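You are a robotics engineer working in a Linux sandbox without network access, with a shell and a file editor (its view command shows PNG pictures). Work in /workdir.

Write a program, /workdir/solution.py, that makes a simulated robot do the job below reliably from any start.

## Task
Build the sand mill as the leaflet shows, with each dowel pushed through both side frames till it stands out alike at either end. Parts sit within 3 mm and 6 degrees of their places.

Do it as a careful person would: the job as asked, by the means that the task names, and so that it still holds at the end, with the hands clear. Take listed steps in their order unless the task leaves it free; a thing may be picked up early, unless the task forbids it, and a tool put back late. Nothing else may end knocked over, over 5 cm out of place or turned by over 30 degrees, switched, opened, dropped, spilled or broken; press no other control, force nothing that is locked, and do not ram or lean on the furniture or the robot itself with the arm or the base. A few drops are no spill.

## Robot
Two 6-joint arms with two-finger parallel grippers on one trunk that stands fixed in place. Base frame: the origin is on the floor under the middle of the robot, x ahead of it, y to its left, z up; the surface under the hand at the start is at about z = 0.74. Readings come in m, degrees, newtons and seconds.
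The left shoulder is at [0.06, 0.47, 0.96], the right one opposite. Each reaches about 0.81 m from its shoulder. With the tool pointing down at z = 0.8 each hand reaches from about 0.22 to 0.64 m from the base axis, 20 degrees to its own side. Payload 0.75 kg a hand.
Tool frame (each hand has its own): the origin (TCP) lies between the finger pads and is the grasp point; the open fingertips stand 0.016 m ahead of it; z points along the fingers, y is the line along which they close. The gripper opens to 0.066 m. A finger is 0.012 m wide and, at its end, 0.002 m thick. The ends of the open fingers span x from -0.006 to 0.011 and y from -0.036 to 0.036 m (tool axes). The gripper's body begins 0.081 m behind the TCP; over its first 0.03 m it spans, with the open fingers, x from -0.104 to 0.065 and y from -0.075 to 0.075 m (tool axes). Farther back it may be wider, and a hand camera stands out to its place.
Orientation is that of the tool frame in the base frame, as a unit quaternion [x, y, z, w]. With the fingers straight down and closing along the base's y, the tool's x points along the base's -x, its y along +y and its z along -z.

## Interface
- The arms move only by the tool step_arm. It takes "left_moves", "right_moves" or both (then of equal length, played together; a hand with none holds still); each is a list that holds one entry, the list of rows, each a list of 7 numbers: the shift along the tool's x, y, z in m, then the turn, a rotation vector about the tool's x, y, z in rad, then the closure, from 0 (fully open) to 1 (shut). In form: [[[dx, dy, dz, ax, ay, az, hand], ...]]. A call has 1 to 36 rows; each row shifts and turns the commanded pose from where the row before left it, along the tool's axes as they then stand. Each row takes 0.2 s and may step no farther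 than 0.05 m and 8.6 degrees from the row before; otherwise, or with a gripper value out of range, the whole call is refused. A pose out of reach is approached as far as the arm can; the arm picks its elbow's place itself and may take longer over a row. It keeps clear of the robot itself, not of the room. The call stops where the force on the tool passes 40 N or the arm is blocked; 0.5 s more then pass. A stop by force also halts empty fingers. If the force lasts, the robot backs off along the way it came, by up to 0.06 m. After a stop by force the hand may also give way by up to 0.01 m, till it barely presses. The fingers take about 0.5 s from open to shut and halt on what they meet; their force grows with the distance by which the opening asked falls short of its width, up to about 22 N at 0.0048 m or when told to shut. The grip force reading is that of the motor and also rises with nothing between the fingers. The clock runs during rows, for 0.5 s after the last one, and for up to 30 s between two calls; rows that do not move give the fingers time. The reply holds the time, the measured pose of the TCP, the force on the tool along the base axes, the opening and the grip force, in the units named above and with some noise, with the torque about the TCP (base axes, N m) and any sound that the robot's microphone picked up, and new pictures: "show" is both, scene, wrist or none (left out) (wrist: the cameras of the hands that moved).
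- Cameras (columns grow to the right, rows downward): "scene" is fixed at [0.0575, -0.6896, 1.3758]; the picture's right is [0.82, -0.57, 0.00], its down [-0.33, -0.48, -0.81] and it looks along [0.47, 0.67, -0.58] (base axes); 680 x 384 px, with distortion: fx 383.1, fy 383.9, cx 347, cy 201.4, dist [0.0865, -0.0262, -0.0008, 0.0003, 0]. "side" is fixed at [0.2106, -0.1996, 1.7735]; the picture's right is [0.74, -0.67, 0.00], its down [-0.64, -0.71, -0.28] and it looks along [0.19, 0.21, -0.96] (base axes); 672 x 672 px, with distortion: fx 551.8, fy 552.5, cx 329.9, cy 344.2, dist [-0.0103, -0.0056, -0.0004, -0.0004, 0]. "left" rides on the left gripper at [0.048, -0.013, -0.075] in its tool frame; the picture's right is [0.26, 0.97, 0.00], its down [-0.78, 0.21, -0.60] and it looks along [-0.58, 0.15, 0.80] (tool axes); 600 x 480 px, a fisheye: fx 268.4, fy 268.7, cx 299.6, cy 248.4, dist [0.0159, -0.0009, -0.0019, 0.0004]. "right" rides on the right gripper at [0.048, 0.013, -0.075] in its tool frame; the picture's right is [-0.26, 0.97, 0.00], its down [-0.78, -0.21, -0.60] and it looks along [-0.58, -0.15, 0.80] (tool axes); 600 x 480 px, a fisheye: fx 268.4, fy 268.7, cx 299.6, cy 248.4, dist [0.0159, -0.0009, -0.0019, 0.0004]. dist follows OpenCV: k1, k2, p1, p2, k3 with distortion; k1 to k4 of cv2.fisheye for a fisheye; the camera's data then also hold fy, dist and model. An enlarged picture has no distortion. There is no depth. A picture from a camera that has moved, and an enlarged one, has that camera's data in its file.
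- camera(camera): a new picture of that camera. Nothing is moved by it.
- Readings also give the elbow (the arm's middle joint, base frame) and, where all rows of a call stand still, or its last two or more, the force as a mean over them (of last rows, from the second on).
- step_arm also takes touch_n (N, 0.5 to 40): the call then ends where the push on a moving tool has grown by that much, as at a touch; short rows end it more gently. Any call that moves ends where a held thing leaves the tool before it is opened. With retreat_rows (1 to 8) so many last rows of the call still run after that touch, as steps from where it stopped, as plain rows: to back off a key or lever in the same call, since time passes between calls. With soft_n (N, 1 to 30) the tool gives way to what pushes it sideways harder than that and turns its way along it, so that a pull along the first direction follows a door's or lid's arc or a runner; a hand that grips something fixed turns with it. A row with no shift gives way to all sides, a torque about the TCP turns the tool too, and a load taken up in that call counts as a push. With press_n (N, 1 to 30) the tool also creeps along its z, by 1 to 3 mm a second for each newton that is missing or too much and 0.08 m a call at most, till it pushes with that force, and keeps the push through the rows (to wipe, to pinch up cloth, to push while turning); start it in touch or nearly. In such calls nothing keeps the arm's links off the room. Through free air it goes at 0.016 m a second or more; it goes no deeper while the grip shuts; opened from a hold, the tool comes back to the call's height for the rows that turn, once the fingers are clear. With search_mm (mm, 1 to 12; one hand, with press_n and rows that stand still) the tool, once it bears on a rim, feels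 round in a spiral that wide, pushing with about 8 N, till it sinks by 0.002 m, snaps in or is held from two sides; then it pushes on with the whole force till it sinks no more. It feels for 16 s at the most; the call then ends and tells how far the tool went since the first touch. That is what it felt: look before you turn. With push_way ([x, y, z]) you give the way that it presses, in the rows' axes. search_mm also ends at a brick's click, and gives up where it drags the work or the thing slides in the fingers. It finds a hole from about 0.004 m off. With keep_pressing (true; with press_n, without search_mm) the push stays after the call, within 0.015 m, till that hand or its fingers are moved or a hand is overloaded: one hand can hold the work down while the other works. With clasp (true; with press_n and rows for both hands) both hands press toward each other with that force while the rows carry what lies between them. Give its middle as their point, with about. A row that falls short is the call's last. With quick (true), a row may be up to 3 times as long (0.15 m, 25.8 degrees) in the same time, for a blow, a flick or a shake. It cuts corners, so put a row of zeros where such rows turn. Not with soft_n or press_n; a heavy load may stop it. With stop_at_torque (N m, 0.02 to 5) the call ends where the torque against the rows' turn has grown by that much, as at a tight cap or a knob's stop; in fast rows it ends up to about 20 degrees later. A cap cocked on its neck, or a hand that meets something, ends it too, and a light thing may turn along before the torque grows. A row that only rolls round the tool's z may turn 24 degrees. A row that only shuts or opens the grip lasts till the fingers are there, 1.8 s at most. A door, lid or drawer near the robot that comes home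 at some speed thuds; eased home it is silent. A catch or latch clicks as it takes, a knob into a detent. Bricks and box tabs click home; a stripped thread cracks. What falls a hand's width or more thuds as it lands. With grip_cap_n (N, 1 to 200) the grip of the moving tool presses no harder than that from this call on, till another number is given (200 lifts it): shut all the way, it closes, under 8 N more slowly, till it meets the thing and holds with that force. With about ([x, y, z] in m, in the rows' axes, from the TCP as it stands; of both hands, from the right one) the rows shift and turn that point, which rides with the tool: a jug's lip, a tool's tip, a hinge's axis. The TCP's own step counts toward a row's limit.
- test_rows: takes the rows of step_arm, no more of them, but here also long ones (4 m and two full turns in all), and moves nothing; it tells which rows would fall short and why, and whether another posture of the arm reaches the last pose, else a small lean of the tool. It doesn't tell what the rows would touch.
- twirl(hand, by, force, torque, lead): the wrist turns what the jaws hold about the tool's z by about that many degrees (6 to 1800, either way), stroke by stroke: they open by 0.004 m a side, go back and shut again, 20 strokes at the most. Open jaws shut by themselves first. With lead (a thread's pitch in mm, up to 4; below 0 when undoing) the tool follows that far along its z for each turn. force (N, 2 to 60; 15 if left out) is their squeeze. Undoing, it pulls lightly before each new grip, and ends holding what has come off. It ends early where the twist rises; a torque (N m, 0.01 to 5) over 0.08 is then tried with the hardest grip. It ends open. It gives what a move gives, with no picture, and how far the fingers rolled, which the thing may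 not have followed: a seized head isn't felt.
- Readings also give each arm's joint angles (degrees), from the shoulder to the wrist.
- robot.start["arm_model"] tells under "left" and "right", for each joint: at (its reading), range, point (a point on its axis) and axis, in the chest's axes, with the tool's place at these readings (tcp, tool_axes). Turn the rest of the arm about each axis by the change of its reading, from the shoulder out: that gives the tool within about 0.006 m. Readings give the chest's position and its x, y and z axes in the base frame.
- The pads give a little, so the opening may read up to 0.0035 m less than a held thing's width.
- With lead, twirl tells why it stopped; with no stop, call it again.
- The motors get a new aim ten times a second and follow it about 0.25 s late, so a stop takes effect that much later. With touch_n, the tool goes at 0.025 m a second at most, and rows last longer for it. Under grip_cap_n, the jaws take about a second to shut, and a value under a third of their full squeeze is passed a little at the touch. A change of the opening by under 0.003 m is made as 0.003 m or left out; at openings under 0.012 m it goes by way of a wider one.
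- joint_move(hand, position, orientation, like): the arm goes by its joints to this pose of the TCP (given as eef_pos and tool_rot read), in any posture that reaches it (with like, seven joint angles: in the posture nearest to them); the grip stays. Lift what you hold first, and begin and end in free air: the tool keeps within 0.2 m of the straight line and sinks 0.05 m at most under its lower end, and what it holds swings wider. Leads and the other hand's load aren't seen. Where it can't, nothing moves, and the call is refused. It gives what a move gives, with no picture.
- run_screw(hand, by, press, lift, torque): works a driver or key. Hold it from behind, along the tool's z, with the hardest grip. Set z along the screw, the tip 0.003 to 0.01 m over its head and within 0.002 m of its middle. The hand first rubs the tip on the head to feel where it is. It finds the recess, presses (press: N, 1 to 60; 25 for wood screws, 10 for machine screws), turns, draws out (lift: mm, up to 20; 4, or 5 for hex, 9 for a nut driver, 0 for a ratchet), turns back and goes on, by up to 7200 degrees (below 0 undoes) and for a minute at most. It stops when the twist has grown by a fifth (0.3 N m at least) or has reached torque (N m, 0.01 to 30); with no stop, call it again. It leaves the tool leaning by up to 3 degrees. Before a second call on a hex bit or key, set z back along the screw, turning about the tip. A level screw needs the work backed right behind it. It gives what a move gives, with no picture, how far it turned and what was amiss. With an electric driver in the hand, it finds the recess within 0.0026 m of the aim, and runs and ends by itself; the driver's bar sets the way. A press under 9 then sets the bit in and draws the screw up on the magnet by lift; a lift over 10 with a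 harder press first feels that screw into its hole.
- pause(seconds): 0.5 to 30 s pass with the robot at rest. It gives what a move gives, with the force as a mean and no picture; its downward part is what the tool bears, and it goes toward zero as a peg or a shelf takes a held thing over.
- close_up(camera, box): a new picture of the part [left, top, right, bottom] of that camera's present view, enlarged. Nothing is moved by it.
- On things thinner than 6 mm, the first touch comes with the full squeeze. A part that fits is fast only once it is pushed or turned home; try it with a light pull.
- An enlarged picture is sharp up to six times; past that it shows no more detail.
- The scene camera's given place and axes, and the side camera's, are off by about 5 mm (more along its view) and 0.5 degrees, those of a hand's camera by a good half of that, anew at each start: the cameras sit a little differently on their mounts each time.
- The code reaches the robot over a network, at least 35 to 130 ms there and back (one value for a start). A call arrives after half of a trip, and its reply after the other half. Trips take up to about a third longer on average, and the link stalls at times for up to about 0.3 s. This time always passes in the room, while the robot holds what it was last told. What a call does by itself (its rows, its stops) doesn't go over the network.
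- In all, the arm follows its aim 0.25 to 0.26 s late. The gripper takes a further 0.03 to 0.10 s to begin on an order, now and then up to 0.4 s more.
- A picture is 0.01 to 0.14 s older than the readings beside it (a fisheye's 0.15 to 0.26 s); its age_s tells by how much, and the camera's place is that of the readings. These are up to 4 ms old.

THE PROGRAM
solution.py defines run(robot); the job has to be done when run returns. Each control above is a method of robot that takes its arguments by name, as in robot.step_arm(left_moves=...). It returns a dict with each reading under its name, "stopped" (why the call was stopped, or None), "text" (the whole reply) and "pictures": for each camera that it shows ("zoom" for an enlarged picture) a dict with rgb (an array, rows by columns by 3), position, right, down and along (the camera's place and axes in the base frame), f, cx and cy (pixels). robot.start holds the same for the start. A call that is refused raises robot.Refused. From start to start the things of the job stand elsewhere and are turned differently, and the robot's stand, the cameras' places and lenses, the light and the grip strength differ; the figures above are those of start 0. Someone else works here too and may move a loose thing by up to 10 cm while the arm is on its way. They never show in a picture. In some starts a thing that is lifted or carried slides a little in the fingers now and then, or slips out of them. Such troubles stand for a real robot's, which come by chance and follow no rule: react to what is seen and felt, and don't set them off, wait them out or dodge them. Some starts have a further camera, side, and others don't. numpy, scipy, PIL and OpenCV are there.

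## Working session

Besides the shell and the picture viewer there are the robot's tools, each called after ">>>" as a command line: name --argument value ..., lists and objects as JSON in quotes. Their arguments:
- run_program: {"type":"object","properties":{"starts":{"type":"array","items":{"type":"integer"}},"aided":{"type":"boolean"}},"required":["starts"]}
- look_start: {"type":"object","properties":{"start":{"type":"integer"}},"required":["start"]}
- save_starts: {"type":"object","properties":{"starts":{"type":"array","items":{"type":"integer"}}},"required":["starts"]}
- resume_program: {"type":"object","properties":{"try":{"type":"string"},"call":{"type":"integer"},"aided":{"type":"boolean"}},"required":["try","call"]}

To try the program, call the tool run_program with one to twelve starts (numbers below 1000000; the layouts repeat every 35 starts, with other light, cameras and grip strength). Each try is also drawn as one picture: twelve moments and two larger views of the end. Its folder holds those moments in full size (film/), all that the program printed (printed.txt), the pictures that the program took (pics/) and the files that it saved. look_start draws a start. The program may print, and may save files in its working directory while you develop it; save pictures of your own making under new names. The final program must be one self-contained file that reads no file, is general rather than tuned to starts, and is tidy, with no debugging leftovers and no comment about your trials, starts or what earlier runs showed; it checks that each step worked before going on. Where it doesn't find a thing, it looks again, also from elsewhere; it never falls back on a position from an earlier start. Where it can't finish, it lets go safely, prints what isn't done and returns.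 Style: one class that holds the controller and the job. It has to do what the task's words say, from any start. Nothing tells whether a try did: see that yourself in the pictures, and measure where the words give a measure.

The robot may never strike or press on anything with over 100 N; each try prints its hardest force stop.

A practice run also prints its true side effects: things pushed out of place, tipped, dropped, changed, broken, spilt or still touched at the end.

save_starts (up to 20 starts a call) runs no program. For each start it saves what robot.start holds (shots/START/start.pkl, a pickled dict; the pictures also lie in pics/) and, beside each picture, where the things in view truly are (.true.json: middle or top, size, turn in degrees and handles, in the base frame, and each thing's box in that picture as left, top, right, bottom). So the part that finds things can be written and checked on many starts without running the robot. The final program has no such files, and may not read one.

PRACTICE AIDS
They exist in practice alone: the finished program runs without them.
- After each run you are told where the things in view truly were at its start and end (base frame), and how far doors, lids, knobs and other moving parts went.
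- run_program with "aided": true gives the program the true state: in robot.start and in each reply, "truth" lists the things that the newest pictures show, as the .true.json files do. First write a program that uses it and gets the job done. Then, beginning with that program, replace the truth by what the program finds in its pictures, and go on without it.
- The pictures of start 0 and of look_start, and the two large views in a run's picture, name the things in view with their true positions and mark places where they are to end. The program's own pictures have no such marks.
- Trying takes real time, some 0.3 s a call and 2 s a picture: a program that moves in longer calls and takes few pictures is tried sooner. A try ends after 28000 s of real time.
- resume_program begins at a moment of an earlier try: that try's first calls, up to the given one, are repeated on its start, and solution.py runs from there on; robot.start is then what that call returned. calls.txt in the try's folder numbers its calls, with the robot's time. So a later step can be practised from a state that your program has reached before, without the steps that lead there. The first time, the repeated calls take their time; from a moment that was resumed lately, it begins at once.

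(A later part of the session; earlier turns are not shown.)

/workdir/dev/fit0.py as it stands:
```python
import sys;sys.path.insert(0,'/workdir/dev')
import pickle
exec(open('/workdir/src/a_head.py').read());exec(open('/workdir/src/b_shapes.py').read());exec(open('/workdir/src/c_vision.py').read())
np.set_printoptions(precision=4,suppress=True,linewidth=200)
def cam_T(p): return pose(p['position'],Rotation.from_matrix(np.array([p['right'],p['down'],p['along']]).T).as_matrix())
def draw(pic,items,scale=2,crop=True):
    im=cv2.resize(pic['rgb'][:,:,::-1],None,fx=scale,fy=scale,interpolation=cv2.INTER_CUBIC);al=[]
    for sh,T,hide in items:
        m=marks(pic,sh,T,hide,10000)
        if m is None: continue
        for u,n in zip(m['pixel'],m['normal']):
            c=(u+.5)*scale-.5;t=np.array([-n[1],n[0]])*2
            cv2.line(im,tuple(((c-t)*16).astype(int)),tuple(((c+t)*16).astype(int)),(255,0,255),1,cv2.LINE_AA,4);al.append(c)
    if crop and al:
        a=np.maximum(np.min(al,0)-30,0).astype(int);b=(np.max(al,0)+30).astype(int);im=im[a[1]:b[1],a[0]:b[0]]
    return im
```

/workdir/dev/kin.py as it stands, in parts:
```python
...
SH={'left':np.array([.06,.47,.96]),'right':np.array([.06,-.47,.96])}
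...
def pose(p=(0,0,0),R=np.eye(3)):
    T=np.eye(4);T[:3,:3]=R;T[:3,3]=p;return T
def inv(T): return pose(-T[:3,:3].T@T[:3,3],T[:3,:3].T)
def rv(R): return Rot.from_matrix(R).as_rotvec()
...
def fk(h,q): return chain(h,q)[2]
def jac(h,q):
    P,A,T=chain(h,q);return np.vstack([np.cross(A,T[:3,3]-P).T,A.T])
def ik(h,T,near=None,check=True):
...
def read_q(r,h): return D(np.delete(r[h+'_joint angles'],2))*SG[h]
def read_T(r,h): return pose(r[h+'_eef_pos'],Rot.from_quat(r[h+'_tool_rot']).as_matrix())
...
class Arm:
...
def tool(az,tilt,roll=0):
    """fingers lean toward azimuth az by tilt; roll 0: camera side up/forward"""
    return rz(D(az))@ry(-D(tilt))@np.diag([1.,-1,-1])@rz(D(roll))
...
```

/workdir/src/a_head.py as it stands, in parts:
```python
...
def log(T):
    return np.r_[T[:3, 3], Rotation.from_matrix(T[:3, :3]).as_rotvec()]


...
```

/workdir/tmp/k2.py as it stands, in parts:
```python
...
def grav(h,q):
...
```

```bash
cd /workdir
cat > tmp/k3.py <<'EOF'
import sys;sys.path.insert(0,'/workdir/dev')
from fit0 import *
import kin
exec(open('tmp/k2.py').read().split('def model')[0].split("K=pickle")[1].split('\n',1)[1])
K=pickle.load(open('tmp/kin.pkl','rb'))
L=pickle.load(open('runs/009_start0/log.pkl','rb'));p=L[3]
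print({k:v for k,v in p.items() if k not in('rgb','cmd')})
for s in K:
  for h in kin.SH:
    D=[d for d in K[s] if d['h']==h]
    q=np.array([kin.read_q(d['read'],h) for d in D]);c=np.array([kin.ik(h,d['cmd'][h],x,False) for d,x in zip(D,q)])
    e=np.degrees(c-q)[1:];sg=np.sign(np.diff(c,axis=0));tau=np.array([grav(h,x) for x in q])[1:]
    print(s,h)
    for j in range(6):
        m=np.abs(np.diff(c,axis=0)[:,j])>.06
        A=np.c_[np.ones(len(e)),sg[:,j],tau[:,j],sg[:,j]*abs(tau[:,j])][m]
        x=np.linalg.lstsq(A,e[m,j],rcond=1e-6)[0]
        print('  ',j,np.round(x,2),'res %.2f'%np.std(e[m,j]-A@x),'tau',np.round([tau[:,j].min(),tau[:,j].max()],1))
EOF
python3 tmp/k3.py
```

```text
{'position': array([0.3263, 0.0114, 0.9484]), 'right': array([-0.6941, -0.6531, -0.3029]), 'down': array([-0.6995,  0.5121,  0.4984]), 'along': array([-0.1704,  0.5578, -0.8123]), 'f': 268.4, 'cx': 299.6, 'cy': 248.4, 'fy': 268.7, 'dist': array([ 0.0159, -0.0009, -0.0019,  0.0004]), 'model': 'fisheye', 'age_s': 0.211, 'cam': 'right', 'tag': 'base', 'read': {'stopped': None, 't': 12.6, 'left_eef_pos': [0.2499, 0.4203, 1.0997], 'left_tool_rot': [-0.002, 1.0, -0.003, 0.001], 'left_ft_force': [1.5, 0.0, -0.1], 'left_mean force': [1.23, -0.39, 0.6], 'left_ft_torque': [-0.01, -0.05, 0.05], 'left_opening': 0.0661, 'left_finger_force': 0.0, 'left_joint angles': [14.4, -30.4, 0.0, 110.6, 0.3, 99.5, 14.5], 'left_elbow': [-0.0371, 0.495, 1.249], 'right_eef_pos': [0.314, 0.0598, 0.8721], 'right_tool_rot': [0.947, -0.278, 0.116, -0.109], 'right_ft_force': [1.7, 5.5, -0.5], 'right_mean force': [2.13, 5.91, -0.77], 'right_ft_torque': [-0.02, 0.01, -0.02], 'right_opening': 0.0661, 'right_finger_force': 0.0, 'right_joint angles': [68.4, 43.3, 0.0, 61.4, -13.7, 62.1, -73.8], 'right_elbow': [0.1509, -0.238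, 1.138], "right joints allow a turn about the tool's z of": [250.0, -100.0], 'chest position': [-0.0, -0.0001, 0.96], 'chest axes': [[1.0, 0.0, 0.0], [0.0, 1.0, 0.0], [0.0, 0.0, 1.0]], 'truth': [{'name': 'mill base', 'centre': [0.388, 0.029, 0.749], 'size': [0.204, 0.112, 0.018], 'yaw': 15.0, 'tilt': 0, 'foot_top_z': [0.74, 0.758]}, {'name': 'catch tray', 'centre': [0.372, 0.173, 0.753], 'size': [0.108, 0.038, 0.027], 'yaw': -7.0, 'tilt': 0, 'foot_top_z': [0.74, 0.767]}, {'name': 'side frame', 'centre': [0.589, 0.322, 0.836], 'size': [0.18, 0.006, 0.178], 'yaw': -87.0, 'tilt': 0, 'foot_top_z': [0.747, 0.925]}, {'name': 'side frame', 'centre': [0.535, 0.319, 0.836], 'size': [0.18, 0.006, 0.178], 'yaw': -87.0, 'tilt': 0, 'foot_top_z': [0.747, 0.925]}, {'name': 'paddle wheel', 'centre': [0.666, -0.186, 0.768], 'size': [0.056, 0.04, 0.056], 'yaw': 56.0, 'tilt': 0, 'foot_top_z': [0.74, 0.796]}, {'name': 'paddle wheel', 'centre': [0.37, -0.406, 0.768], 'size': [0.056, 0.04, 0.056], 'yaw': 6.0, 'tilt': 0, 'foot_top_z': [0.74, 0.796]}, {'name': 'dowel', 'centre': [0.342, -0.143, 0.755], 'size': [0.01, 0.096, 0.01], 'yaw': -88.0, 'tilt': 8, 'foot_top_z': [0.749, 0.761]}, {'name': 'dowel', 'centre': [0.343, -0.187, 0.755], 'size': [0.01, 0.096, 0.01], 'yaw': -88.0, 'tilt': 8, 'foot_top_z': [0.749, 0.761]}, {'name': 'dowel', 'centre': [0.345, -0.231, 0.755], 'size': [0.01, 0.096, 0.01], 'yaw': -88.0, 'tilt': 8, 'foot_top_z': [0.749, 0.761]}, {'name': 'dowel', 'centre': [0.346, -0.275, 0.755], 'size': [0.01, 0.096, 0.01], 'yaw': -88.0, 'tilt': 8, 'foot_top_z': [0.749, 0.761]}, {'name': 'top deck', 'centre': [0.558, -0.233, 0.755], 'size': [0.188, 0.072, 0.006], 'yaw': -95.0, 'tilt': 0, 'foot_top_z': [0.752, 0.758]}, {'name': 'sand hopper', 'centre': [0.441, 0.264, 0.762], 'size': [0.054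, 0.054, 0.044], 'yaw': -77.0, 'tilt': 0, 'foot_top_z': [0.74, 0.784]}, {'name': 'sand sieve', 'centre': [0.67, 0.255, 0.75], 'size': [0.054, 0.054, 0.021], 'yaw': -85.0, 'tilt': 0, 'foot_top_z': [0.74, 0.761]}, {'name': 'dowel rest', 'centre': [0.344, -0.209, 0.748], 'size': [0.18, 0.062, 0.016], 'yaw': -88.0, 'tilt': 0, 'foot_top_z': [0.74, 0.756]}, {'name': 'wheel cradle', 'centre': [0.455, -0.22, 0.745], 'size': [0.16, 0.06, 0.01], 'yaw': -90.0, 'tilt': 0, 'foot_top_z': [0.74, 0.75]}, {'name': 'frame rack', 'centre': [0.562, 0.32, 0.749], 'size': [0.196, 0.096, 0.018], 'yaw': -87.0, 'tilt': 0, 'foot_top_z': [0.74, 0.758]}]}}
0 left
   0 [0.   0.11 0.   0.  ] res 0.12 tau [0. 0.]
   1 [ 3.14  2.42 -0.51 -0.21] res 0.26 tau [5.3 8.6]
   2 [ 21.28 -21.85  -6.19   6.56] res 0.57 tau [3.1 3.4]
   3 [-0.19  0.03  2.66  2.4 ] res 0.16 tau [-0.3  0.3]
   4 [-0.36 -0.05  4.    2.84] res 0.37 tau [-0.1  0.2]
   5 [ 0.1   0.17  0.   -0.  ] res 0.17 tau [-0.  0.]
0 right
   0 [0.02 0.03 0.   0.  ] res 0.12 tau [0. 0.]
   1 [ 2.57  1.79 -0.43 -0.13] res 0.49 tau [4.8 8.5]
   2 [ 11.88 -12.85  -3.32   3.83] res 0.86 tau [2.7 3.5]
   3 [-0.06  0.18  0.03 -0.11] res 0.32 tau [-0.5  0.3]
   4 [-0.54 -0.    0.76  0.38] res 0.50 tau [-0.3  0.4]
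   5 [0.   0.17 0.   0.  ] res 0.39 tau [-0.  0.]
7 left
   0 [0.05 0.06 0.   0.  ] res 0.12 tau [0. 0.]
   1 [ 3.87  2.11 -0.63 -0.15] res 0.34 tau [5.4 8.6]
   2 [ 11.8  -15.62  -3.26   4.7 ] res 0.69 tau [3.1 3.4]
   3 [-0.25  0.1   0.01 -0.04] res 0.22 tau [-0.3  0.3]
   4 [-0.73 -0.    1.92  1.34] res 0.39 tau [-0.1  0.2]
   5 [ 0.13  0.31 -0.    0.  ] res 0.26 tau [-0.  0.]
7 right
   0 [0.03 0.05 0.   0.  ] res 0.14 tau [0. 0.]
   1 [ 2.15  1.5  -0.39 -0.1 ] res 0.31 tau [4.7 8.6]
   2 [ 4.29 -6.   -1.01  1.76] res 0.62 tau [2.7 3.5]
   3 [-0.14  0.15  0.08 -0.68] res 0.26 tau [-0.4  0.4]
   4 [-0.59  0.06  0.03 -0.35] res 0.37 tau [-0.3  0.4]
   5 [ 0.16  0.12 -0.    0.  ] res 0.30 tau [-0.  0.]
19 left
   0 [0.19 0.12 0.   0.  ] res 0.19 tau [0. 0.]
   1 [ 7.07  6.33 -0.96 -0.68] res 0.50 tau [6.2 8.9]
   2 [ 32.6  -21.24  -9.57   6.26] res 1.16 tau [3.2 3.5]
   3 [-0.73  0.3   0.88 -0.3 ] res 0.54 tau [-0.4  0.4]
   4 [ 0.28 -0.15  2.99  4.02] res 1.32 tau [-0.   0.4]
   5 [0.78 0.28 0.   0.  ] res 0.74 tau [-0.  0.]
19 right
   0 [-0.1   0.07  0.    0.  ] res 0.13 tau [0. 0.]
   1 [ 1.25  0.87 -0.24  0.  ] res 0.37 tau [3.7 8.6]
   2 [ 1.45 -2.63 -0.47  0.95] res 0.59 tau [2.5 3.4]
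   3 [ 0.04  0.12  0.87 -0.11] res 0.21 tau [-0.4  0.4]
   4 [0.05 0.21 0.21 0.34] res 0.34 tau [-0.3  0.4]
   5 [ 0.01  0.08 -0.    0.  ] res 0.32 tau [-0.  0.]
```

```bash
cd /workdir && cat > solution.py <<'EOF'
import sys;sys.path.insert(0,'/workdir/dev')
from kin import *
def run(robot):
    a=Arm(robot);L=[]
    def both(Ts,tag):
        mv={}
        for h in SH:
            rows=[]
            for T in Ts[h]:
                d=inv(a.cmd[h])@T;a.cmd[h]=T
                rows.append([*map(float,d[:3,3]),*map(float,rv(d[:3,:3])),0.])
            mv[h+'_moves']=[rows]
        a.r=robot.step_arm(**mv)
        L.append(dict(tag=tag,cmd=dict(a.cmd),r={k:v for k,v in a.r.items() if k not in('pictures','text')}))
    for n,(p,az,tilt,roll) in enumerate([((.3,.3,1.02),-30,0,0),((.45,.12,1.02),-70,55,0),((.52,.2,1.02),-30,10,70)]):
        for h,s in(('left',1),('right',-1)):
            T=pose([p[0],p[1]*s,p[2]],tool(az*s,tilt,roll*s))
            r=robot.joint_move(hand=h,position=[float(x) for x in T[:3,3]],orientation=[float(x) for x in Rot.from_matrix(T[:3,:3]).as_quat()])
            a.cmd[h]=T;a.r=r
            print(h,np.round((read_T(r,h)[:3,3]-T[:3,3])*1e3,1),r['t'])
        both({h:[a.cmd[h]] for h in SH},(n,'hold'))
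        q0={h:ik(h,a.cmd[h],a.q(h),False) for h in SH}
        for k in list(np.arange(1,9)*.3)+list(np.arange(7,-9,-1)*.3)+list(np.arange(-7,9)*.3):
            both({h:[fk(h,q0[h]+D(k)*np.array([.4,1,-1,1,1,1]))] for h in SH},(n,k))
        for k in range(2):
            a.r=robot.pause(seconds=3)
            L.append(dict(tag=(n,'pause'),cmd=dict(a.cmd),r={k:v for k,v in a.r.items() if k not in('pictures','text')}))
    pickle.dump(L,open('log.pkl','wb'))
EOF
```

```text
(no output)
```

>>> run_program --starts '[0,19]'

```text
start 0: the program ran to its end; ended at 148 s after 135 calls; force stops 0; side effects: none; picture: runs/010_start0/film.png
truly, at the start (base frame, m): mill base middle [0.388, 0.029, 0.749], turned 15.0 degrees; catch tray middle [0.372, 0.173, 0.753], turned -7.0 degrees; side frame middle [0.589, 0.322, 0.836], turned -87.0 degrees; side frame middle [0.535, 0.319, 0.836], turned -87.0 degrees; paddle wheel middle [0.666, -0.186, 0.768], turned 56.0 degrees; paddle wheel middle [0.37, -0.406, 0.768], turned 6.0 degrees; dowel middle [0.342, -0.143, 0.755], turned -88.0 degrees; dowel middle [0.343, -0.187, 0.755], turned -88.0 degrees; dowel middle [0.345, -0.231, 0.755], turned -88.0 degrees; dowel middle [0.346, -0.275, 0.755], turned -88.0 degrees; top deck middle [0.558, -0.233, 0.755], turned -95.0 degrees; sand hopper middle [0.441, 0.264, 0.762], turned -77.0 degrees; sand sieve middle [0.67, 0.255, 0.75], turned -85.0 degrees; frame rack middle [0.562, 0.32, 0.749], turned -87.0 degrees; dowel rest middle [0.344, -0.209, 0.748], turned -88.0 degrees; wheel cradle middle [0.455, -0.22, 0.745], turned -90.0 degrees
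truly, at the end (base frame, m): mill base middle [0.388, 0.029, 0.749], turned 15.0 degrees; catch tray middle [0.372, 0.173, 0.753], turned -7.0 degrees; side frame middle [0.589, 0.322, 0.836], turned -87.0 degrees; side frame middle [0.535, 0.319, 0.836], turned -87.0 degrees; paddle wheel middle [0.666, -0.186, 0.768], turned 56.0 degrees; paddle wheel middle [0.37, -0.406, 0.768], turned 6.0 degrees; dowel middle [0.342, -0.143, 0.755], turned -88.0 degrees; dowel middle [0.343, -0.187, 0.755], turned -88.0 degrees; dowel middle [0.345, -0.231, 0.755], turned -88.0 degrees; dowel middle [0.346, -0.275, 0.755], turned -88.0 degrees; top deck middle [0.558, -0.233, 0.755], turned -95.0 degrees; sand hopper middle [0.441, 0.264, 0.762], turned -77.0 degrees; sand sieve middle [0.67, 0.255, 0.75], turned -85.0 degrees; deck rest middle [0.558, -0.233, 0.746], turned -95.0 degrees; wheel cradle middle [0.455, -0.22, 0.745], turned -90.0 degrees; frame rack middle [0.562, 0.32, 0.749], turned -87.0 degrees
left [ 0.  -1.8 -5.6] 3.6
right [-0.1  0.8 -5.5] 7.4
left [-4.7  1.  -9.2] 53.8
right [-4.3 -1.3 -9.3] 58.1
left [-0.9  1.9 -8.7] 103.6
right [-2.7 -0.1 -8.5] 105.7

start 19: the program ran to its end; ended at 141 s after 135 calls; force stops 0; side effects: none; picture: runs/010_start19/film.png
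truly, at the start (base frame, m): mill base middle [0.376, -0.041, 0.749], turned -129.0 degrees; catch tray middle [0.306, 0.166, 0.753], turned 172.0 degrees; side frame middle [0.527, 0.292, 0.836], turned -95.0 degrees; side frame middle [0.473, 0.297, 0.836], turned -95.0 degrees; paddle wheel middle [0.398, -0.397, 0.768], turned 14.0 degrees; paddle wheel middle [0.586, -0.111, 0.768], turned -5.0 degrees; dowel middle [0.288, -0.238, 0.755], turned -89.0 degrees; dowel middle [0.288, -0.282, 0.755], turned -89.0 degrees; dowel middle [0.289, -0.326, 0.755], turned -89.0 degrees; dowel middle [0.289, -0.37, 0.755], turned -89.0 degrees; top deck middle [0.547, -0.258, 0.755], turned -97.0 degrees; sand hopper middle [0.335, 0.25, 0.762], turned 45.0 degrees; sand sieve middle [0.233, 0.295, 0.75], turned -72.0 degrees; dowel rest middle [0.289, -0.303, 0.748], turned -89.0 degrees; wheel cradle middle [0.405, -0.27, 0.745], turned -90.0 degrees; frame rack middle [0.5, 0.294, 0.749], turned -95.0 degrees
truly, at the end (base frame, m): mill base middle [0.376, -0.041, 0.749], turned -129.0 degrees; catch tray middle [0.306, 0.166, 0.753], turned 172.0 degrees; side frame middle [0.527, 0.292, 0.836], turned -95.0 degrees; side frame middle [0.473, 0.297, 0.836], turned -95.0 degrees; paddle wheel middle [0.398, -0.397, 0.768], turned 14.0 degrees; paddle wheel middle [0.586, -0.111, 0.768], turned -5.0 degrees; dowel middle [0.288, -0.238, 0.755], turned -89.0 degrees; dowel middle [0.288, -0.282, 0.755], turned -89.0 degrees; dowel middle [0.289, -0.326, 0.755], turned -89.0 degrees; dowel middle [0.289, -0.37, 0.755], turned -89.0 degrees; top deck middle [0.547, -0.258, 0.755], turned -97.0 degrees; sand hopper middle [0.335, 0.25, 0.762], turned 45.0 degrees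; sand sieve middle [0.233, 0.295, 0.75], turned -72.0 degrees; frame rack middle [0.5, 0.294, 0.749], turned -95.0 degrees; deck rest middle [0.547, -0.258, 0.746], turned -97.0 degrees; wheel cradle middle [0.405, -0.27, 0.745], turned -90.0 degrees
left [-0.4 -1.1 -5.3] 3.7
right [ 0.2  0.6 -5.5] 7.3
left [-4.4  0.8 -9.1] 51.6
right [-4.4 -0.9 -9.3] 55.9
left [-0.6  1.9 -9.1] 98.7
right [-2.4 -0.1 -8.5] 100.7
```

```bash
cd /workdir && cat > tmp/k4.py <<'EOF'
import sys;sys.path.insert(0,'/workdir/dev')
from kin import *
try:
    import matplotlib;matplotlib.use('Agg');import matplotlib.pyplot as plt;print('mpl')
except Exception as e: print(e)
for s,h,n in((0,'left',0),(19,'right',1)):
    L=[l for l in pickle.load(open(f'runs/010_start{s}/log.pkl','rb')) if l['tag'][0]==n]
    t=L[0]['r']['t']
    for l in L:
        q=read_q(l['r'],h);c=ik(h,l['cmd'][h],q,False)
        w=np.r_[l['r'][h+'_ft_force'],l['r'][h+'_ft_torque']]
        print(np.round(l['tag'][1],1) if not isinstance(l['tag'][1],str) else l['tag'][1],'\t',np.round(np.degrees(c-q),1),np.round(jac(h,q).T@w,2),'%.1f'%(l['r']['t']-t));t=l['r']['t']
EOF
python3 tmp/k4.py
```

```text
No module named 'matplotlib'
hold 	 [ 0.3 -1.1 -0.1  0.  -0.   0.5] [-0.18 -0.07 -0.67 -0.15 -0.36 -0.02] 0.0
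0.3 	 [ 0.1 -0.8 -0.4  0.3  0.3 -0.1] [ 0.09 -0.11 -0.66  0.05 -0.45 -0.03] 1.0
0.6 	 [ 0.1 -0.5 -0.7  0.2  0.6  0.2] [ 0.09  0.1  -0.   -0.02 -0.14 -0.02] 0.8
0.9 	 [ 0.2 -0.2 -0.9  0.2  0.5  0.5] [-0.2   0.15  0.58 -0.17  0.21 -0.02] 0.8
1.2 	 [ 0.4 -0.1 -1.1  0.1  0.5  0.5] [ 0.01  0.12  0.99 -0.07  0.46 -0.02] 0.9
1.5 	 [ 0.5  0.  -1.2  0.1  0.6  0.8] [-0.04 -0.38  0.55 -0.08  0.51 -0.  ] 0.8
1.8 	 [ 0.6 -0.1 -0.9 -0.2  0.2  1.1] [-0.16  0.41  0.97 -0.2   0.25 -0.  ] 0.9
2.1 	 [ 0.7  0.2 -1.2  0.1  0.5  1.4] [ 0.12  0.57  1.06  0.02  0.21 -0.02] 0.9
2.4 	 [ 0.9  0.1 -1.1  0.1  0.5  1.8] [ 0.21  0.33  1.03  0.02  0.35 -0.03] 0.9
2.1 	 [ 0.8 -0.2 -0.8 -0.2  0.2  1.6] [0.24 0.27 0.59 0.17 0.24 0.01] 0.9
1.8 	 [ 0.7 -0.5 -0.5 -0.2  0.2  1.3] [ 0.05  0.36 -0.21  0.13 -0.29  0.03] 0.8
1.5 	 [ 0.6 -0.8 -0.3 -0.1  0.2  1.5] [-0.16 -0.19 -1.03 -0.03 -0.51 -0.  ] 0.8
1.2 	 [ 0.7 -1.  -0.2 -0.4 -0.   1.5] [ 0.14 -0.14 -1.26  0.16 -0.65 -0.  ] 0.9
0.9 	 [ 0.6 -0.9 -0.1 -0.3 -0.1  1.2] [-0.17  0.04 -0.73 -0.04 -0.45  0.04] 0.8
0.6 	 [ 0.5 -0.7 -0.4 -0.2  0.4  1.4] [ 0.14  0.19 -0.88  0.12 -0.61 -0.02] 0.9
0.3 	 [ 0.6 -0.6 -0.4 -0.2  0.2  1.3] [ 0.02  0.07 -0.71  0.04 -0.43 -0.02] 0.8
0.0 	 [ 0.5 -0.8 -0.4 -0.2  0.3  1. ] [-0.02  0.17 -0.45  0.03 -0.32  0.05] 0.8
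-0.3 	 [ 0.4 -0.6 -0.4 -0.1  0.1  1.3] [ 0.15  0.09 -0.71  0.17 -0.43 -0.  ] 0.9
-0.6 	 [ 0.5 -0.7 -0.4 -0.1  0.2  1.3] [ 0.04  0.08 -1.08  0.03 -0.65 -0.02] 0.8
-0.9 	 [ 0.4 -0.8 -0.3 -0.   0.2  1. ] [-0.06 -0.02 -0.89 -0.02 -0.5   0.02] 0.9
-1.2 	 [ 0.7 -0.7 -0.4 -0.1  0.3  1.2] [ 0.15  0.   -0.87  0.08 -0.52 -0.03] 0.8
-1.5 	 [ 0.9 -0.7 -0.4 -0.3  0.4  1.7] [ 0.18 -0.31 -1.35  0.09 -0.59 -0.02] 0.8
-1.8 	 [ 0.8 -0.8 -0.4 -0.4  0.4  1.4] [-0.06  0.01 -0.86 -0.04 -0.48 -0.  ] 1.0
-2.1 	 [ 0.7 -0.8 -0.4 -0.4  0.5  1.7] [-0.25 -0.24 -0.93 -0.13 -0.37  0.02] 0.8
-2.4 	 [ 0.7 -0.6 -0.4 -0.4  0.3  1.4] [ 0.14  0.13 -0.53  0.12 -0.33  0.01] 0.9
-2.1 	 [ 0.8 -0.3 -0.7 -0.1  0.6  1.4] [-0.02 -0.11 -0.62  0.   -0.32  0.03] 0.8
-1.8 	 [ 1.   0.  -1.   0.2  0.7  1.7] [-0.    0.04  0.4  -0.02  0.14  0.  ] 0.8
-1.5 	 [ 1.1  0.1 -1.2  0.1  0.6  1.5] [-0.12  0.09  0.75 -0.14  0.34 -0.03] 0.9
-1.2 	 [ 1.1  0.1 -1.2 -0.   0.7  1.8] [ 0.01  0.1   0.55 -0.06  0.18 -0.04] 0.8
-0.9 	 [ 1.   0.  -1.2 -0.   0.7  1.9] [-0.09  0.05  0.88 -0.04  0.42  0.01] 0.9
-0.6 	 [ 1.1  0.2 -1.3 -0.1  0.7  1.7] [-0.13  0.43  0.99 -0.12  0.31  0.  ] 0.8
-0.3 	 [ 1.1  0.1 -1.3 -0.1  0.8  1.8] [-0.04 -0.1   0.31 -0.07  0.15 -0.03] 0.8
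0.0 	 [ 1.1  0.4 -1.5  0.2  1.   2. ] [ 0.09  0.43  0.99  0.04  0.28 -0.01] 0.9
0.3 	 [ 1.   0.2 -1.4  0.1  0.8  1.5] [ 0.12  0.2   1.    0.02  0.42 -0.02] 0.8
0.6 	 [ 1.   0.2 -1.2  0.   0.6  1.8] [0.09 0.14 0.98 0.07 0.46 0.02] 0.9
0.9 	 [ 1.1  0.2 -1.2 -0.   0.7  1.6] [ 0.21  0.04  0.64  0.1   0.33 -0.01] 0.8
1.2 	 [ 1.2  0.3 -1.4 -0.   0.8  1.8] [-0.09 -0.12  0.54 -0.12  0.31 -0.03] 0.9
1.5 	 [ 0.9  0.1 -1.2 -0.   0.7  1.7] [ 0.04  0.07  0.85 -0.01  0.39  0.01] 0.8
1.8 	 [ 0.8  0.2 -1.3  0.2  0.7  1.3] [ 0.24  0.18  0.57  0.14  0.18 -0.  ] 0.8
2.1 	 [ 0.9  0.3 -1.5  0.1  0.7  1.6] [ 0.27 -0.02  0.49  0.12  0.22 -0.03] 0.9
2.4 	 [ 1.   0.3 -1.4  0.1  0.8  1.9] [0.23 0.41 0.97 0.11 0.28 0.01] 0.8
pause 	 [ 1.   0.2 -1.3  0.1  0.7  1.9] [ 0.19  0.13  0.62  0.04  0.24 -0.01] 3.6
pause 	 [ 1.   0.2 -1.2  0.1  0.7  1.9] [-0.08  0.28  0.72 -0.07  0.2  -0.  ] 3.7
hold 	 [-0.1 -0.3 -0.9 -0.2 -0.3  0.6] [ 0.59  0.05  0.56 -0.09  0.44 -0.02] 0.0
0.3 	 [ 0.1 -0.2 -0.9  0.2  0.   0.3] [ 0.41 -0.02  0.96 -0.14  0.55  0.02] 0.8
0.6 	 [ 0.2 -0.3 -0.8  0.5  0.   0. ] [ 0.14  0.38  1.13 -0.28  0.36 -0.02] 0.8
0.9 	 [ 0.1 -0.2 -0.7  0.7  0.2 -0.4] [ 0.48 -0.4   0.64 -0.11  0.46 -0.  ] 0.8
1.2 	 [ 0.2 -0.4 -0.7  0.7  0.  -0.1] [ 0.    0.21  1.03 -0.28  0.31 -0.02] 0.8
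1.5 	 [ 0.  -0.2 -0.9  0.   0.3  0.4] [ 0.41  0.26  0.67 -0.14  0.31  0.  ] 0.8
1.8 	 [-0.  -0.2 -1.1  0.2  0.5  0.2] [ 0.13 -0.18  0.72 -0.22  0.33 -0.06] 0.8
2.1 	 [ 0.1 -0.2 -0.8  0.3  0.   0.1] [ 0.41 -0.56  0.51 -0.1   0.4  -0.  ] 1.0
2.4 	 [-0.  -0.2 -0.9  0.5  0.2  0. ] [ 0.16 -0.3   0.26 -0.08  0.19 -0.03] 0.8
2.1 	 [-0.1 -0.5 -0.6  0.5 -0.2 -0.5] [-0.02 -0.25  0.38 -0.07  0.21  0.01] 0.8
1.8 	 [-0.1 -0.8 -0.3  0.  -0.4  0.2] [ 0.06 -0.43 -0.6   0.13 -0.06 -0.03] 0.8
1.5 	 [-0.2 -1.1 -0.   0.3 -0.6 -0.1] [-0.07 -0.68 -0.58  0.18 -0.02  0.03] 0.7
1.2 	 [ 0.  -1.4 -0.  -0.1 -0.5  0.3] [ 0.08  0.11 -0.67  0.13 -0.26 -0.03] 0.8
0.9 	 [-0.  -1.7 -0.2 -0.4 -0.4  0.5] [ 0.04  0.72 -0.25  0.06 -0.25  0.02] 0.8
0.6 	 [-0.1 -1.6 -0.2 -0.1 -0.2  0.1] [-0.01  0.64 -0.61  0.13 -0.38 -0.  ] 0.9
0.3 	 [-0.2 -1.6 -0.1  0.4 -0.1 -0.2] [-0.17  0.12 -0.69  0.17 -0.34  0.04] 1.0
0.0 	 [-0.2 -1.7 -0.3 -0.3 -0.1  0.3] [-0.44  0.03 -0.92  0.09 -0.46 -0.05] 0.8
-0.3 	 [-0.3 -1.6 -0.   0.4 -0.1 -0.4] [-0.3   0.24 -0.72  0.17 -0.39  0.03] 0.8
-0.6 	 [-0.1 -1.7 -0.1 -0.1 -0.3  0.3] [-0.23  0.56 -0.43  0.08 -0.36  0.01] 1.0
-0.9 	 [-0.2 -1.6  0.1  0.5 -0.2 -0.4] [-0.78  0.53 -0.64  0.08 -0.56  0.02] 0.8
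-1.2 	 [-0.  -1.5 -0.3 -0.3 -0.2  0.2] [-0.31  0.27 -0.71  0.08 -0.39 -0.03] 0.8
-1.5 	 [-0.2 -1.5 -0.2  0.2 -0.1 -0.3] [-0.14  0.06 -0.78  0.19 -0.33  0.02] 0.8
-1.8 	 [-0.2 -1.7  0.1  0.4 -0.4 -0.4] [-0.01  0.06 -0.96  0.23 -0.38  0.03] 0.8
-2.1 	 [-0.2 -1.5 -0.3 -0.1  0.   0.2] [-0.11  0.12 -1.12  0.23 -0.47 -0.01] 0.8
-2.4 	 [-0.  -1.7 -0.1 -0.2 -0.3 -0.1] [-0.4   0.72 -0.14  0.   -0.33  0.03] 0.9
-2.1 	 [ 0.1 -1.3 -0.4  0.4 -0.1  0. ] [ 0.14  0.1  -0.37  0.05 -0.16 -0.04] 0.8
-1.8 	 [ 0.2 -1.  -0.7  0.1  0.   0.5] [-0.18  0.16  0.36 -0.09 -0.02 -0.01] 0.8
-1.5 	 [ 0.1 -0.7 -0.9  0.4  0.1 -0.3] [ 0.15  0.08  0.48 -0.08  0.14  0.01] 0.8
-1.2 	 [ 0.3 -0.4 -0.7  0.3 -0.2 -0.1] [ 0.07  0.42  0.71 -0.21  0.18 -0.05] 0.9
-0.9 	 [ 0.1 -0.1 -1.   0.6  0.1 -0.3] [-0.34  0.38  0.94 -0.25  0.16 -0.01] 0.8
-0.6 	 [ 0.1 -0.2 -0.8  0.7  0.3 -0.6] [ 0.22  0.24  1.12 -0.24  0.4  -0.01] 0.9
-0.3 	 [ 0.1 -0.3 -0.8  0.8  0.  -0.4] [-0.29 -0.09  0.5  -0.17  0.09 -0.01] 0.8
0.0 	 [ 0.  -0.2 -1.   0.   0.3  0.1] [ 0.03 -0.13  0.5  -0.15  0.25 -0.04] 0.7
0.3 	 [ 0.2 -0.3 -0.8  0.2 -0.1  0.4] [ 0.21 -0.09  0.89 -0.19  0.37 -0.01] 0.8
0.6 	 [ 0.1 -0.3 -0.8  0.4  0.1  0.1] [ 0.16 -0.4   0.5  -0.12  0.31 -0.02] 0.8
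0.9 	 [ 0.1 -0.1 -1.   0.5  0.3 -0.2] [ 0.34 -0.23  0.83 -0.22  0.44 -0.05] 0.8
1.2 	 [ 0.1 -0.2 -0.8  0.7  0.   0. ] [ 0.84  0.09  1.11 -0.22  0.6  -0.05] 0.8
1.5 	 [ 0.1 -0.2 -0.9  0.3  0.2 -0.1] [-0.03 -0.04  0.99 -0.22  0.38  0.  ] 0.8
1.8 	 [ 0.3 -0.3 -0.8  0.4 -0.2  0.1] [ 0.37 -0.08  0.83 -0.19  0.42 -0.01] 0.9
2.1 	 [ 0.2 -0.3 -0.9  0.6  0.   0. ] [ 0.57  0.08  1.02 -0.23  0.5  -0.04] 0.8
2.4 	 [-0.  -0.1 -1.1 -0.3  0.3  0.7] [-0.09 -0.54  0.26 -0.1   0.28 -0.03] 0.9
pause 	 [-0.  -0.1 -1.1 -0.3  0.4  0.7] [ 0.09 -0.26  0.22 -0.04  0.23  0.  ] 3.6
pause 	 [-0.  -0.2 -1.  -0.4  0.4  0.7] [ 0.21  0.03  0.44 -0.13  0.25 -0.04] 3.5
```

```bash
cd /workdir && cat > tmp/k5.py <<'EOF'
import sys;sys.path.insert(0,'/workdir/dev')
from kin import *
for s,h,n in((0,'left',0),(19,'right',1)):
    L=[l for l in pickle.load(open(f'runs/010_start{s}/log.pkl','rb')) if l['tag'][0]==n]
    p=None
    for l in L[:30]:
        T=read_T(l['r'],h);C=l['cmd'][h]
        e=inv(C)@T
        d=np.zeros(6) if p is None else np.r_[(inv(p)@C)[:3,3]*1e3,np.degrees(rv((inv(p)@C)[:3,:3]))]
        p=C
        print(np.round(e[:3,3]*1e3,1),np.round(np.degrees(rv(e[:3,:3])),2),np.round(d,2),np.round(np.degrees(read_q(l['r'],h)),1))
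EOF
python3 tmp/k5.py; head -12 runs/010_start0/calls.txt | cut -c1-400
```

```text
[0.3 1.3 5.9] [ 0.15 -1.23 -0.34] [0. 0. 0. 0. 0. 0.] [-35.6 -10.6 110.6  -0.   81.2 174.2]
[-0.3  1.2  6.1] [-0.21 -1.06  0.05] [ 0.7  -1.59 -0.01  0.32 -0.27  0.23] [-35.3 -10.6 110.6  -0.   81.2 175.1]
[-0.9  1.5  6. ] [-0.14 -0.66 -0.18] [ 0.69 -1.6  -0.01  0.32 -0.27  0.22] [-35.2 -10.6 110.6   0.4  81.2 175.1]
[-2.4  1.9  5.7] [-0.08 -0.72 -0.29] [ 0.68 -1.61 -0.01  0.32 -0.28  0.22] [-35.2 -10.6 110.5   0.7  81.6 175.1]
[-3.1  2.3  5.8] [-0.09 -0.64 -0.14] [ 0.67 -1.61 -0.    0.32 -0.28  0.22] [-35.2 -10.4 110.4   1.1  81.9 175.4]
[-3.6  3.2  6. ] [-0.03 -0.7  -0.25] [ 0.66 -1.62 -0.    0.31 -0.28  0.22] [-35.2 -10.2 110.2   1.4  82.1 175.4]
[-3.5  3.   4.9] [ 0.15 -0.79 -0.47] [ 0.65 -1.63  0.    0.31 -0.28  0.22] [-35.2  -9.8 109.6   2.   82.8 175.4]
[-3.9  4.6  4.7] [-0.05 -0.54 -0.68] [ 0.64 -1.63  0.01  0.31 -0.29  0.22] [-35.2  -9.8 109.6   2.   82.8 175.4]
[-3.4  5.   4.9] [-0.1  -0.57 -0.86] [ 0.63 -1.64  0.01  0.31 -0.29  0.21] [-35.3  -9.4 109.2   2.3  83.1 175.3]
[-2.8  3.4  4.8] [ 0.24 -0.75 -0.79] [-0.62  1.64 -0.02 -0.31  0.29 -0.21] [-35.3  -9.4 109.2   2.3  83.1 175.2]
[-1.2  3.   4.8] [ 0.26 -0.83 -0.58] [-0.63  1.63 -0.01 -0.31  0.29 -0.22] [-35.3  -9.4 109.2   2.   82.8 175.2]
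[-0.1  2.7  5. ] [ 0.19 -0.77 -0.83] [-0.64  1.63 -0.01 -0.31  0.28 -0.22] [-35.3  -9.4 109.3   1.6  82.5 174.7]
[-0.2  2.6  6.2] [ 0.48 -1.16 -0.61] [-0.65  1.62 -0.01 -0.31  0.28 -0.22] [-35.5  -9.5 109.5   1.6  82.4 174.4]
[-0.6  2.5  5. ] [ 0.38 -1.21 -0.51] [-0.67  1.62 -0.   -0.32  0.28 -0.22] [-35.6  -9.9 109.7   1.2  82.2 174.4]
[-0.2  2.2  5.7] [ 0.3  -0.78 -0.9 ] [-0.68  1.61  0.   -0.32  0.28 -0.22] [-35.6 -10.4 110.3   0.8  81.4 173.9]
[-0.7  2.4  5.2] [ 0.32 -0.85 -0.68] [-0.69  1.6   0.   -0.32  0.27 -0.22] [-35.8 -10.8 110.6   0.5  81.3 173.7]
[-0.3  2.   5.9] [ 0.24 -0.89 -0.45] [-0.7   1.6   0.01 -0.32  0.27 -0.23] [-35.8 -10.9 110.9   0.2  80.9 173.7]
[-0.9  1.5  5.1] [ 0.26 -0.96 -0.81] [-0.71  1.59  0.01 -0.32  0.27 -0.23] [-35.8 -11.4 111.2  -0.2  80.8 173.1]
[-0.7  2.1  5.6] [ 0.32 -0.92 -0.73] [-0.72  1.58  0.01 -0.33  0.27 -0.23] [-36.1 -11.6 111.5  -0.5  80.4 172.8]
[-0.3  1.8  5.6] [ 0.12 -0.92 -0.61] [-0.73  1.57  0.02 -0.33  0.27 -0.23] [-36.1 -11.8 111.7  -0.9  80.1 172.8]
[-0.5  3.1  5.5] [ 0.21 -0.76 -0.49] [-0.74  1.57  0.02 -0.33  0.26 -0.23] [-36.5 -12.2 112.1  -1.1  79.7 172.3]
[-0.7  3.2  5.7] [ 0.49 -0.76 -0.84] [-0.75  1.56  0.02 -0.33  0.26 -0.23] [-36.8 -12.5 112.4  -1.2  79.3 171.5]
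[-0.4  2.4  6.2] [ 0.53 -0.82 -0.61] [-0.76  1.55  0.03 -0.33  0.26 -0.23] [-36.8 -12.7 112.7  -1.4  79.  171.5]
[-0.2  2.1  6.2] [ 0.48 -0.73 -0.84] [-0.77  1.54  0.03 -0.33  0.26 -0.24] [-36.9 -13.  113.   -1.7  78.6 170.9]
[-0.6  1.6  5. ] [ 0.54 -0.67 -0.71] [-0.78  1.53  0.03 -0.34  0.25 -0.24] [-37.  -13.5 113.3  -2.   78.5 170.9]
[-1.4  3.2  5.1] [ 0.2  -0.43 -0.62] [ 0.79 -1.53 -0.04  0.34 -0.25  0.24] [-37.  -13.5 113.3  -2.   78.5 171.2]
[-3.1  4.7  5.1] [-0.08 -0.42 -0.97] [ 0.78 -1.54 -0.03  0.33 -0.26  0.24] [-37.  -13.5 113.3  -2.   78.7 171.2]
[-4.1  5.   5.1] [-0.03 -0.51 -0.51] [ 0.77 -1.55 -0.03  0.33 -0.26  0.23] [-37.  -13.3 113.2  -1.6  79.1 171.7]
[-4.   5.4  5.4] [ 0.05 -0.48 -0.71] [ 0.76 -1.55 -0.03  0.33 -0.26  0.23] [-36.9 -13.  112.9  -1.2  79.3 171.7]
[-3.8  4.7  5.6] [ 0.13 -0.45 -0.94] [ 0.75 -1.56 -0.03  0.33 -0.26  0.23] [-36.7 -12.6 112.6  -0.9  79.6 171.9]
[-8.8 -3.7  3.5] [ 0.7 -0.9  0.2] [0. 0. 0. 0. 0. 0.] [ 30.5   9.9 103.1  60.4  37.2  99.6]
[-9.5 -1.7  2.8] [ 0.41 -1.1   0.17] [ 0.92 -1.16  1.69  0.43  0.12  0.47] [ 30.5  10.1 102.8  60.3  37.2 100.2]
[-9.3 -0.2  1.9] [ 0.08 -1.05  0.25] [ 0.91 -1.16  1.7   0.43  0.12  0.47] [ 30.5  10.5 102.4  60.3  37.5 100.8]
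[-9.1  0.6  2.1] [ 0.01 -1.21  0.34] [ 0.9  -1.16  1.7   0.43  0.12  0.47] [ 30.7  10.7 102.   60.4  37.6 101.5]
[-10.5   0.8   2.6] [ 0.04 -1.32  0.22] [ 0.88 -1.17  1.7   0.43  0.12  0.47] [ 30.7  11.2 101.7  60.7  38.1 101.5]
[-8.7 -0.8  2.5] [ 0.02 -1.02  0.18] [ 0.87 -1.17  1.71  0.43  0.12  0.47] [ 31.   11.3 101.6  61.7  38.1 101.3]
[-9.4 -0.4  2.6] [-0.13 -1.02  0.26] [ 0.86 -1.17  1.71  0.43  0.11  0.47] [ 31.2  11.6 101.5  61.8  38.2 101.8]
[-9.1 -0.5  2.2] [ 0.21 -1.03  0.31] [ 0.84 -1.17  1.71  0.43  0.11  0.47] [ 31.2  11.9 100.9  62.   39.  102.2]
[-9.4 -0.2  2. ] [-0.01 -1.25  0.26] [ 0.83 -1.17  1.71  0.43  0.11  0.47] [ 31.4  12.2 100.7  62.1  39.1 102.6]
[-9.2 -1.5  3.8] [ 0.47 -1.18  0.63] [-0.81  1.17 -1.72 -0.43 -0.11 -0.47] [ 31.4  12.2 100.7  61.8  39.2 102.8]
[-8.  -2.4  5.3] [ 0.83 -0.99  0.22] [-0.83  1.17 -1.72 -0.43 -0.11 -0.47] [ 31.3  12.2 100.7  62.   39.1 101.8]
[-8.5 -1.8  7. ] [ 0.98 -1.21  0.41] [-0.84  1.16 -1.72 -0.43 -0.11 -0.47] [ 31.2  12.2 100.7  61.4  39.  101.8]
[-9.3 -0.6  7.9] [ 1.01 -1.18  0.55] [-0.86  1.16 -1.72 -0.43 -0.12 -0.47] [ 30.9  12.2 101.   61.5  38.6 101.1]
[-12.7  -0.6   9.8] [ 1.09 -1.24  0.73] [-0.87  1.16 -1.71 -0.43 -0.12 -0.47] [ 30.8  12.2 101.5  61.5  38.2 100.6]
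[-12.5  -1.   10. ] [ 0.94 -1.55  0.75] [-0.88  1.16 -1.71 -0.43 -0.12 -0.47] [ 30.8  11.8 101.8  60.9  37.7 100.7]
[-12.3  -1.   10.2] [ 0.82 -1.54  0.64] [-0.9   1.16 -1.71 -0.43 -0.12 -0.47] [ 30.8  11.5 102.   60.1  37.3 100.7]
[-12.9  -1.1  10.3] [ 0.88 -1.43  0.91] [-0.91  1.15 -1.7  -0.43 -0.12 -0.47] [ 30.6  11.3 102.5  60.5  37.   99.9]
[-11.4  -1.4   9.9] [ 0.83 -1.58  0.8 ] [-0.92  1.15 -1.7  -0.43 -0.13 -0.47] [ 30.6  10.9 102.5  59.5  36.7 100.3]
[-12.1  -1.6  10. ] [ 0.94 -1.43  0.64] [-0.94  1.15 -1.7  -0.42 -0.13 -0.47] [ 30.3  10.7 102.9  59.7  36.6  99.3]
[-11.5  -1.7  10.1] [ 0.9  -1.63  0.65] [-0.95  1.15 -1.69 -0.42 -0.13 -0.47] [ 30.3  10.3 103.   58.8  36.2  99.7]
[-11.9  -2.2   9.5] [ 0.91 -1.22  0.94] [-0.96  1.14 -1.69 -0.42 -0.13 -0.47] [ 30.    9.9 103.7  59.3  35.9  98.8]
[-11.5  -1.8   9.3] [ 0.73 -1.39  0.87] [-0.98  1.14 -1.68 -0.42 -0.13 -0.47] [ 30.    9.6 103.9  58.5  35.5  99. ]
[-11.4  -1.9  10.2] [ 1.2  -1.53  0.78] [-0.99  1.13 -1.68 -0.42 -0.13 -0.47] [ 29.9   9.5 103.9  58.   35.5  98.8]
[-11.7  -2.6   9.6] [ 0.95 -1.35  0.62] [-1.    1.13 -1.68 -0.42 -0.14 -0.48] [ 29.8   9.  104.6  58.2  34.8  97.9]
[-11.9  -2.3   9.8] [ 1.17 -1.31  1.09] [-1.02  1.13 -1.67 -0.42 -0.14 -0.48] [ 29.5   8.9 104.7  58.   34.8  97.9]
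[-13.5  -1.1   7.9] [ 0.74 -1.66  0.58] [ 1.03 -1.13  1.66  0.42  0.14  0.48] [ 29.5   8.8 104.7  57.7  34.9  98.1]
[-13.5  -0.7   6.3] [ 0.55 -1.5   0.45] [ 1.02 -1.13  1.67  0.42  0.14  0.48] [ 29.5   8.8 104.7  58.3  35.1  97.9]
[-13.3  -0.8   4.8] [ 0.41 -1.58  0.88] [ 1.   -1.14  1.67  0.42  0.13  0.47] [ 29.7   8.8 104.6  58.3  35.3  99. ]
[-9.8 -0.7  2.4] [ 0.34 -1.16  0.46] [ 0.99 -1.14  1.67  0.42  0.13  0.47] [ 29.7   8.8 104.1  58.7  35.9  99.1]
[-9.9 -1.3  1.7] [ 0.16 -1.27  0.41] [ 0.98 -1.15  1.68  0.42  0.13  0.47] [ 30.    8.8 104.1  58.7  35.9  99.6]
1 3.6 s joint_move
2 7.4 s joint_move
3 8.2 s step_arm
4 9.2 s step_arm
5 10.0 s step_arm
6 10.8 s step_arm
7 11.7 s step_arm
8 12.5 s step_arm
9 13.4 s step_arm
10 14.3 s step_arm
11 15.2 s step_arm
12 16.1 s step_arm
```

```bash
cd /workdir && cat > solution.py <<'EOF'
import sys;sys.path.insert(0,'/workdir/dev')
from kin import *
def run(robot):
    h='right';T=pose([.5,-.47,1.02],tool(0,0,0))
    def jm(T): return robot.joint_move(hand=h,position=[float(x) for x in T[:3,3]],orientation=[float(x) for x in Rot.from_matrix(T[:3,:3]).as_quat()])
    def show(r,tag):
        e=inv(T)@read_T(r,h);print(tag,np.round(e[:3,3]*1e3,1),np.round(np.degrees(rv(e[:3,:3])),2),np.round(np.degrees(read_q(r,h)),1),r['t'])
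    def st(rows,**k): return robot.step_arm(right_moves=[[list(map(float,r)) for r in rows]],**k)
    show(jm(T),'jm')
    for k in range(8): show(st([[0]*7]),'zero')
    for k in range(12): show(st([[0,.0003,0,0,0,0,0]]),'y.3')
    for k in range(12): show(st([[0,-.0003,0,0,0,0,0]]+[[0]*7]*2),'-y.3+hold')
    for k in range(6):
        show(st([[0,.005,0,0,0,0,0]]*2),'y10');show(st([[0,-.005,0,0,0,0,0]]*2),'-y10')
    for k in range(6):
        show(st([[0,.001,0,0,0,0,0]]*10),'y10 slow');show(st([[0,-.001,0,0,0,0,0]]*10),'-y10 slow')
    for k in range(4):
        show(st([[0,.001,0,0,0,0,0]]*10,touch_n=20),'y10 touch');show(st([[0,-.001,0,0,0,0,0]]*10,touch_n=20),'-y10 touch')
    for k in range(4):
        show(jm(T@pose([0,.01,0])),'jm10');show(jm(T),'jm0')
EOF
```

```text
(no output)
```

>>> run_program --starts '[0]'

```text
start 0: the program crashed; ended at 0 s after 1 calls; force stops 0; side effects: none; picture: runs/011_start0/film.png
truly, at the start (base frame, m): mill base middle [0.388, 0.029, 0.749], turned 15.0 degrees; catch tray middle [0.372, 0.173, 0.753], turned -7.0 degrees; side frame middle [0.589, 0.322, 0.836], turned -87.0 degrees; side frame middle [0.535, 0.319, 0.836], turned -87.0 degrees; paddle wheel middle [0.666, -0.186, 0.768], turned 56.0 degrees; paddle wheel middle [0.37, -0.406, 0.768], turned 6.0 degrees; dowel middle [0.342, -0.143, 0.755], turned -88.0 degrees; dowel middle [0.343, -0.187, 0.755], turned -88.0 degrees; dowel middle [0.345, -0.231, 0.755], turned -88.0 degrees; dowel middle [0.346, -0.275, 0.755], turned -88.0 degrees; top deck middle [0.558, -0.233, 0.755], turned -95.0 degrees; sand hopper middle [0.441, 0.264, 0.762], turned -77.0 degrees; sand sieve middle [0.67, 0.255, 0.75], turned -85.0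 degrees; frame rack middle [0.562, 0.32, 0.749], turned -87.0 degrees; dowel rest middle [0.344, -0.209, 0.748], turned -88.0 degrees; wheel cradle middle [0.455, -0.22, 0.745], turned -90.0 degrees
truly, at the end (base frame, m): mill base middle [0.388, 0.029, 0.749], turned 15.0 degrees; catch tray middle [0.372, 0.173, 0.753], turned -7.0 degrees; side frame middle [0.589, 0.322, 0.836], turned -87.0 degrees; side frame middle [0.535, 0.319, 0.836], turned -87.0 degrees; paddle wheel middle [0.666, -0.186, 0.768], turned 56.0 degrees; paddle wheel middle [0.37, -0.406, 0.768], turned 6.0 degrees; dowel middle [0.342, -0.143, 0.755], turned -88.0 degrees; dowel middle [0.343, -0.187, 0.755], turned -88.0 degrees; dowel middle [0.345, -0.231, 0.755], turned -88.0 degrees; dowel middle [0.346, -0.275, 0.755], turned -88.0 degrees; top deck middle [0.558, -0.233, 0.755], turned -95.0 degrees; sand hopper middle [0.441, 0.264, 0.762], turned -77.0 degrees; sand sieve middle [0.67, 0.255, 0.75], turned -85.0 degrees; frame rack middle [0.562, 0.32, 0.749], turned -87.0 degrees; dowel rest middle [0.344, -0.209, 0.748], turned -88.0 degrees; wheel cradle middle [0.455, -0.22, 0.745], turned -90.0 degrees
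Traceback (most recent call last):
  File "solution.py", line 9, in run
    show(jm(T),'jm')
         ~~^^^
  File "solution.py", line 5, in jm
    def jm(T): return robot.joint_move(hand=h,position=[float(x) for x in T[:3,3]],orientation=[float(x) for x in Rot.from_matrix(T[:3,:3]).as_quat()])
                      ~~~~~~~~~~~~~~~~^^^^^^^^^^^^^^^^^^^^^^^^^^^^^^^^^^^^^^^^^^^^^^^^^^^^^^^^^^^^^^^^^^^^^^^^^^^^^^^^^^^^^^^^^^^^^^^^^^^^^^^^^^^^^^^^^
Refused: it found no way there; nothing moved
```

```bash
cd /workdir && sed -i 's/tool(0,0,0)/tool(0,0,180)/' solution.py
```

```text
(no output)
```

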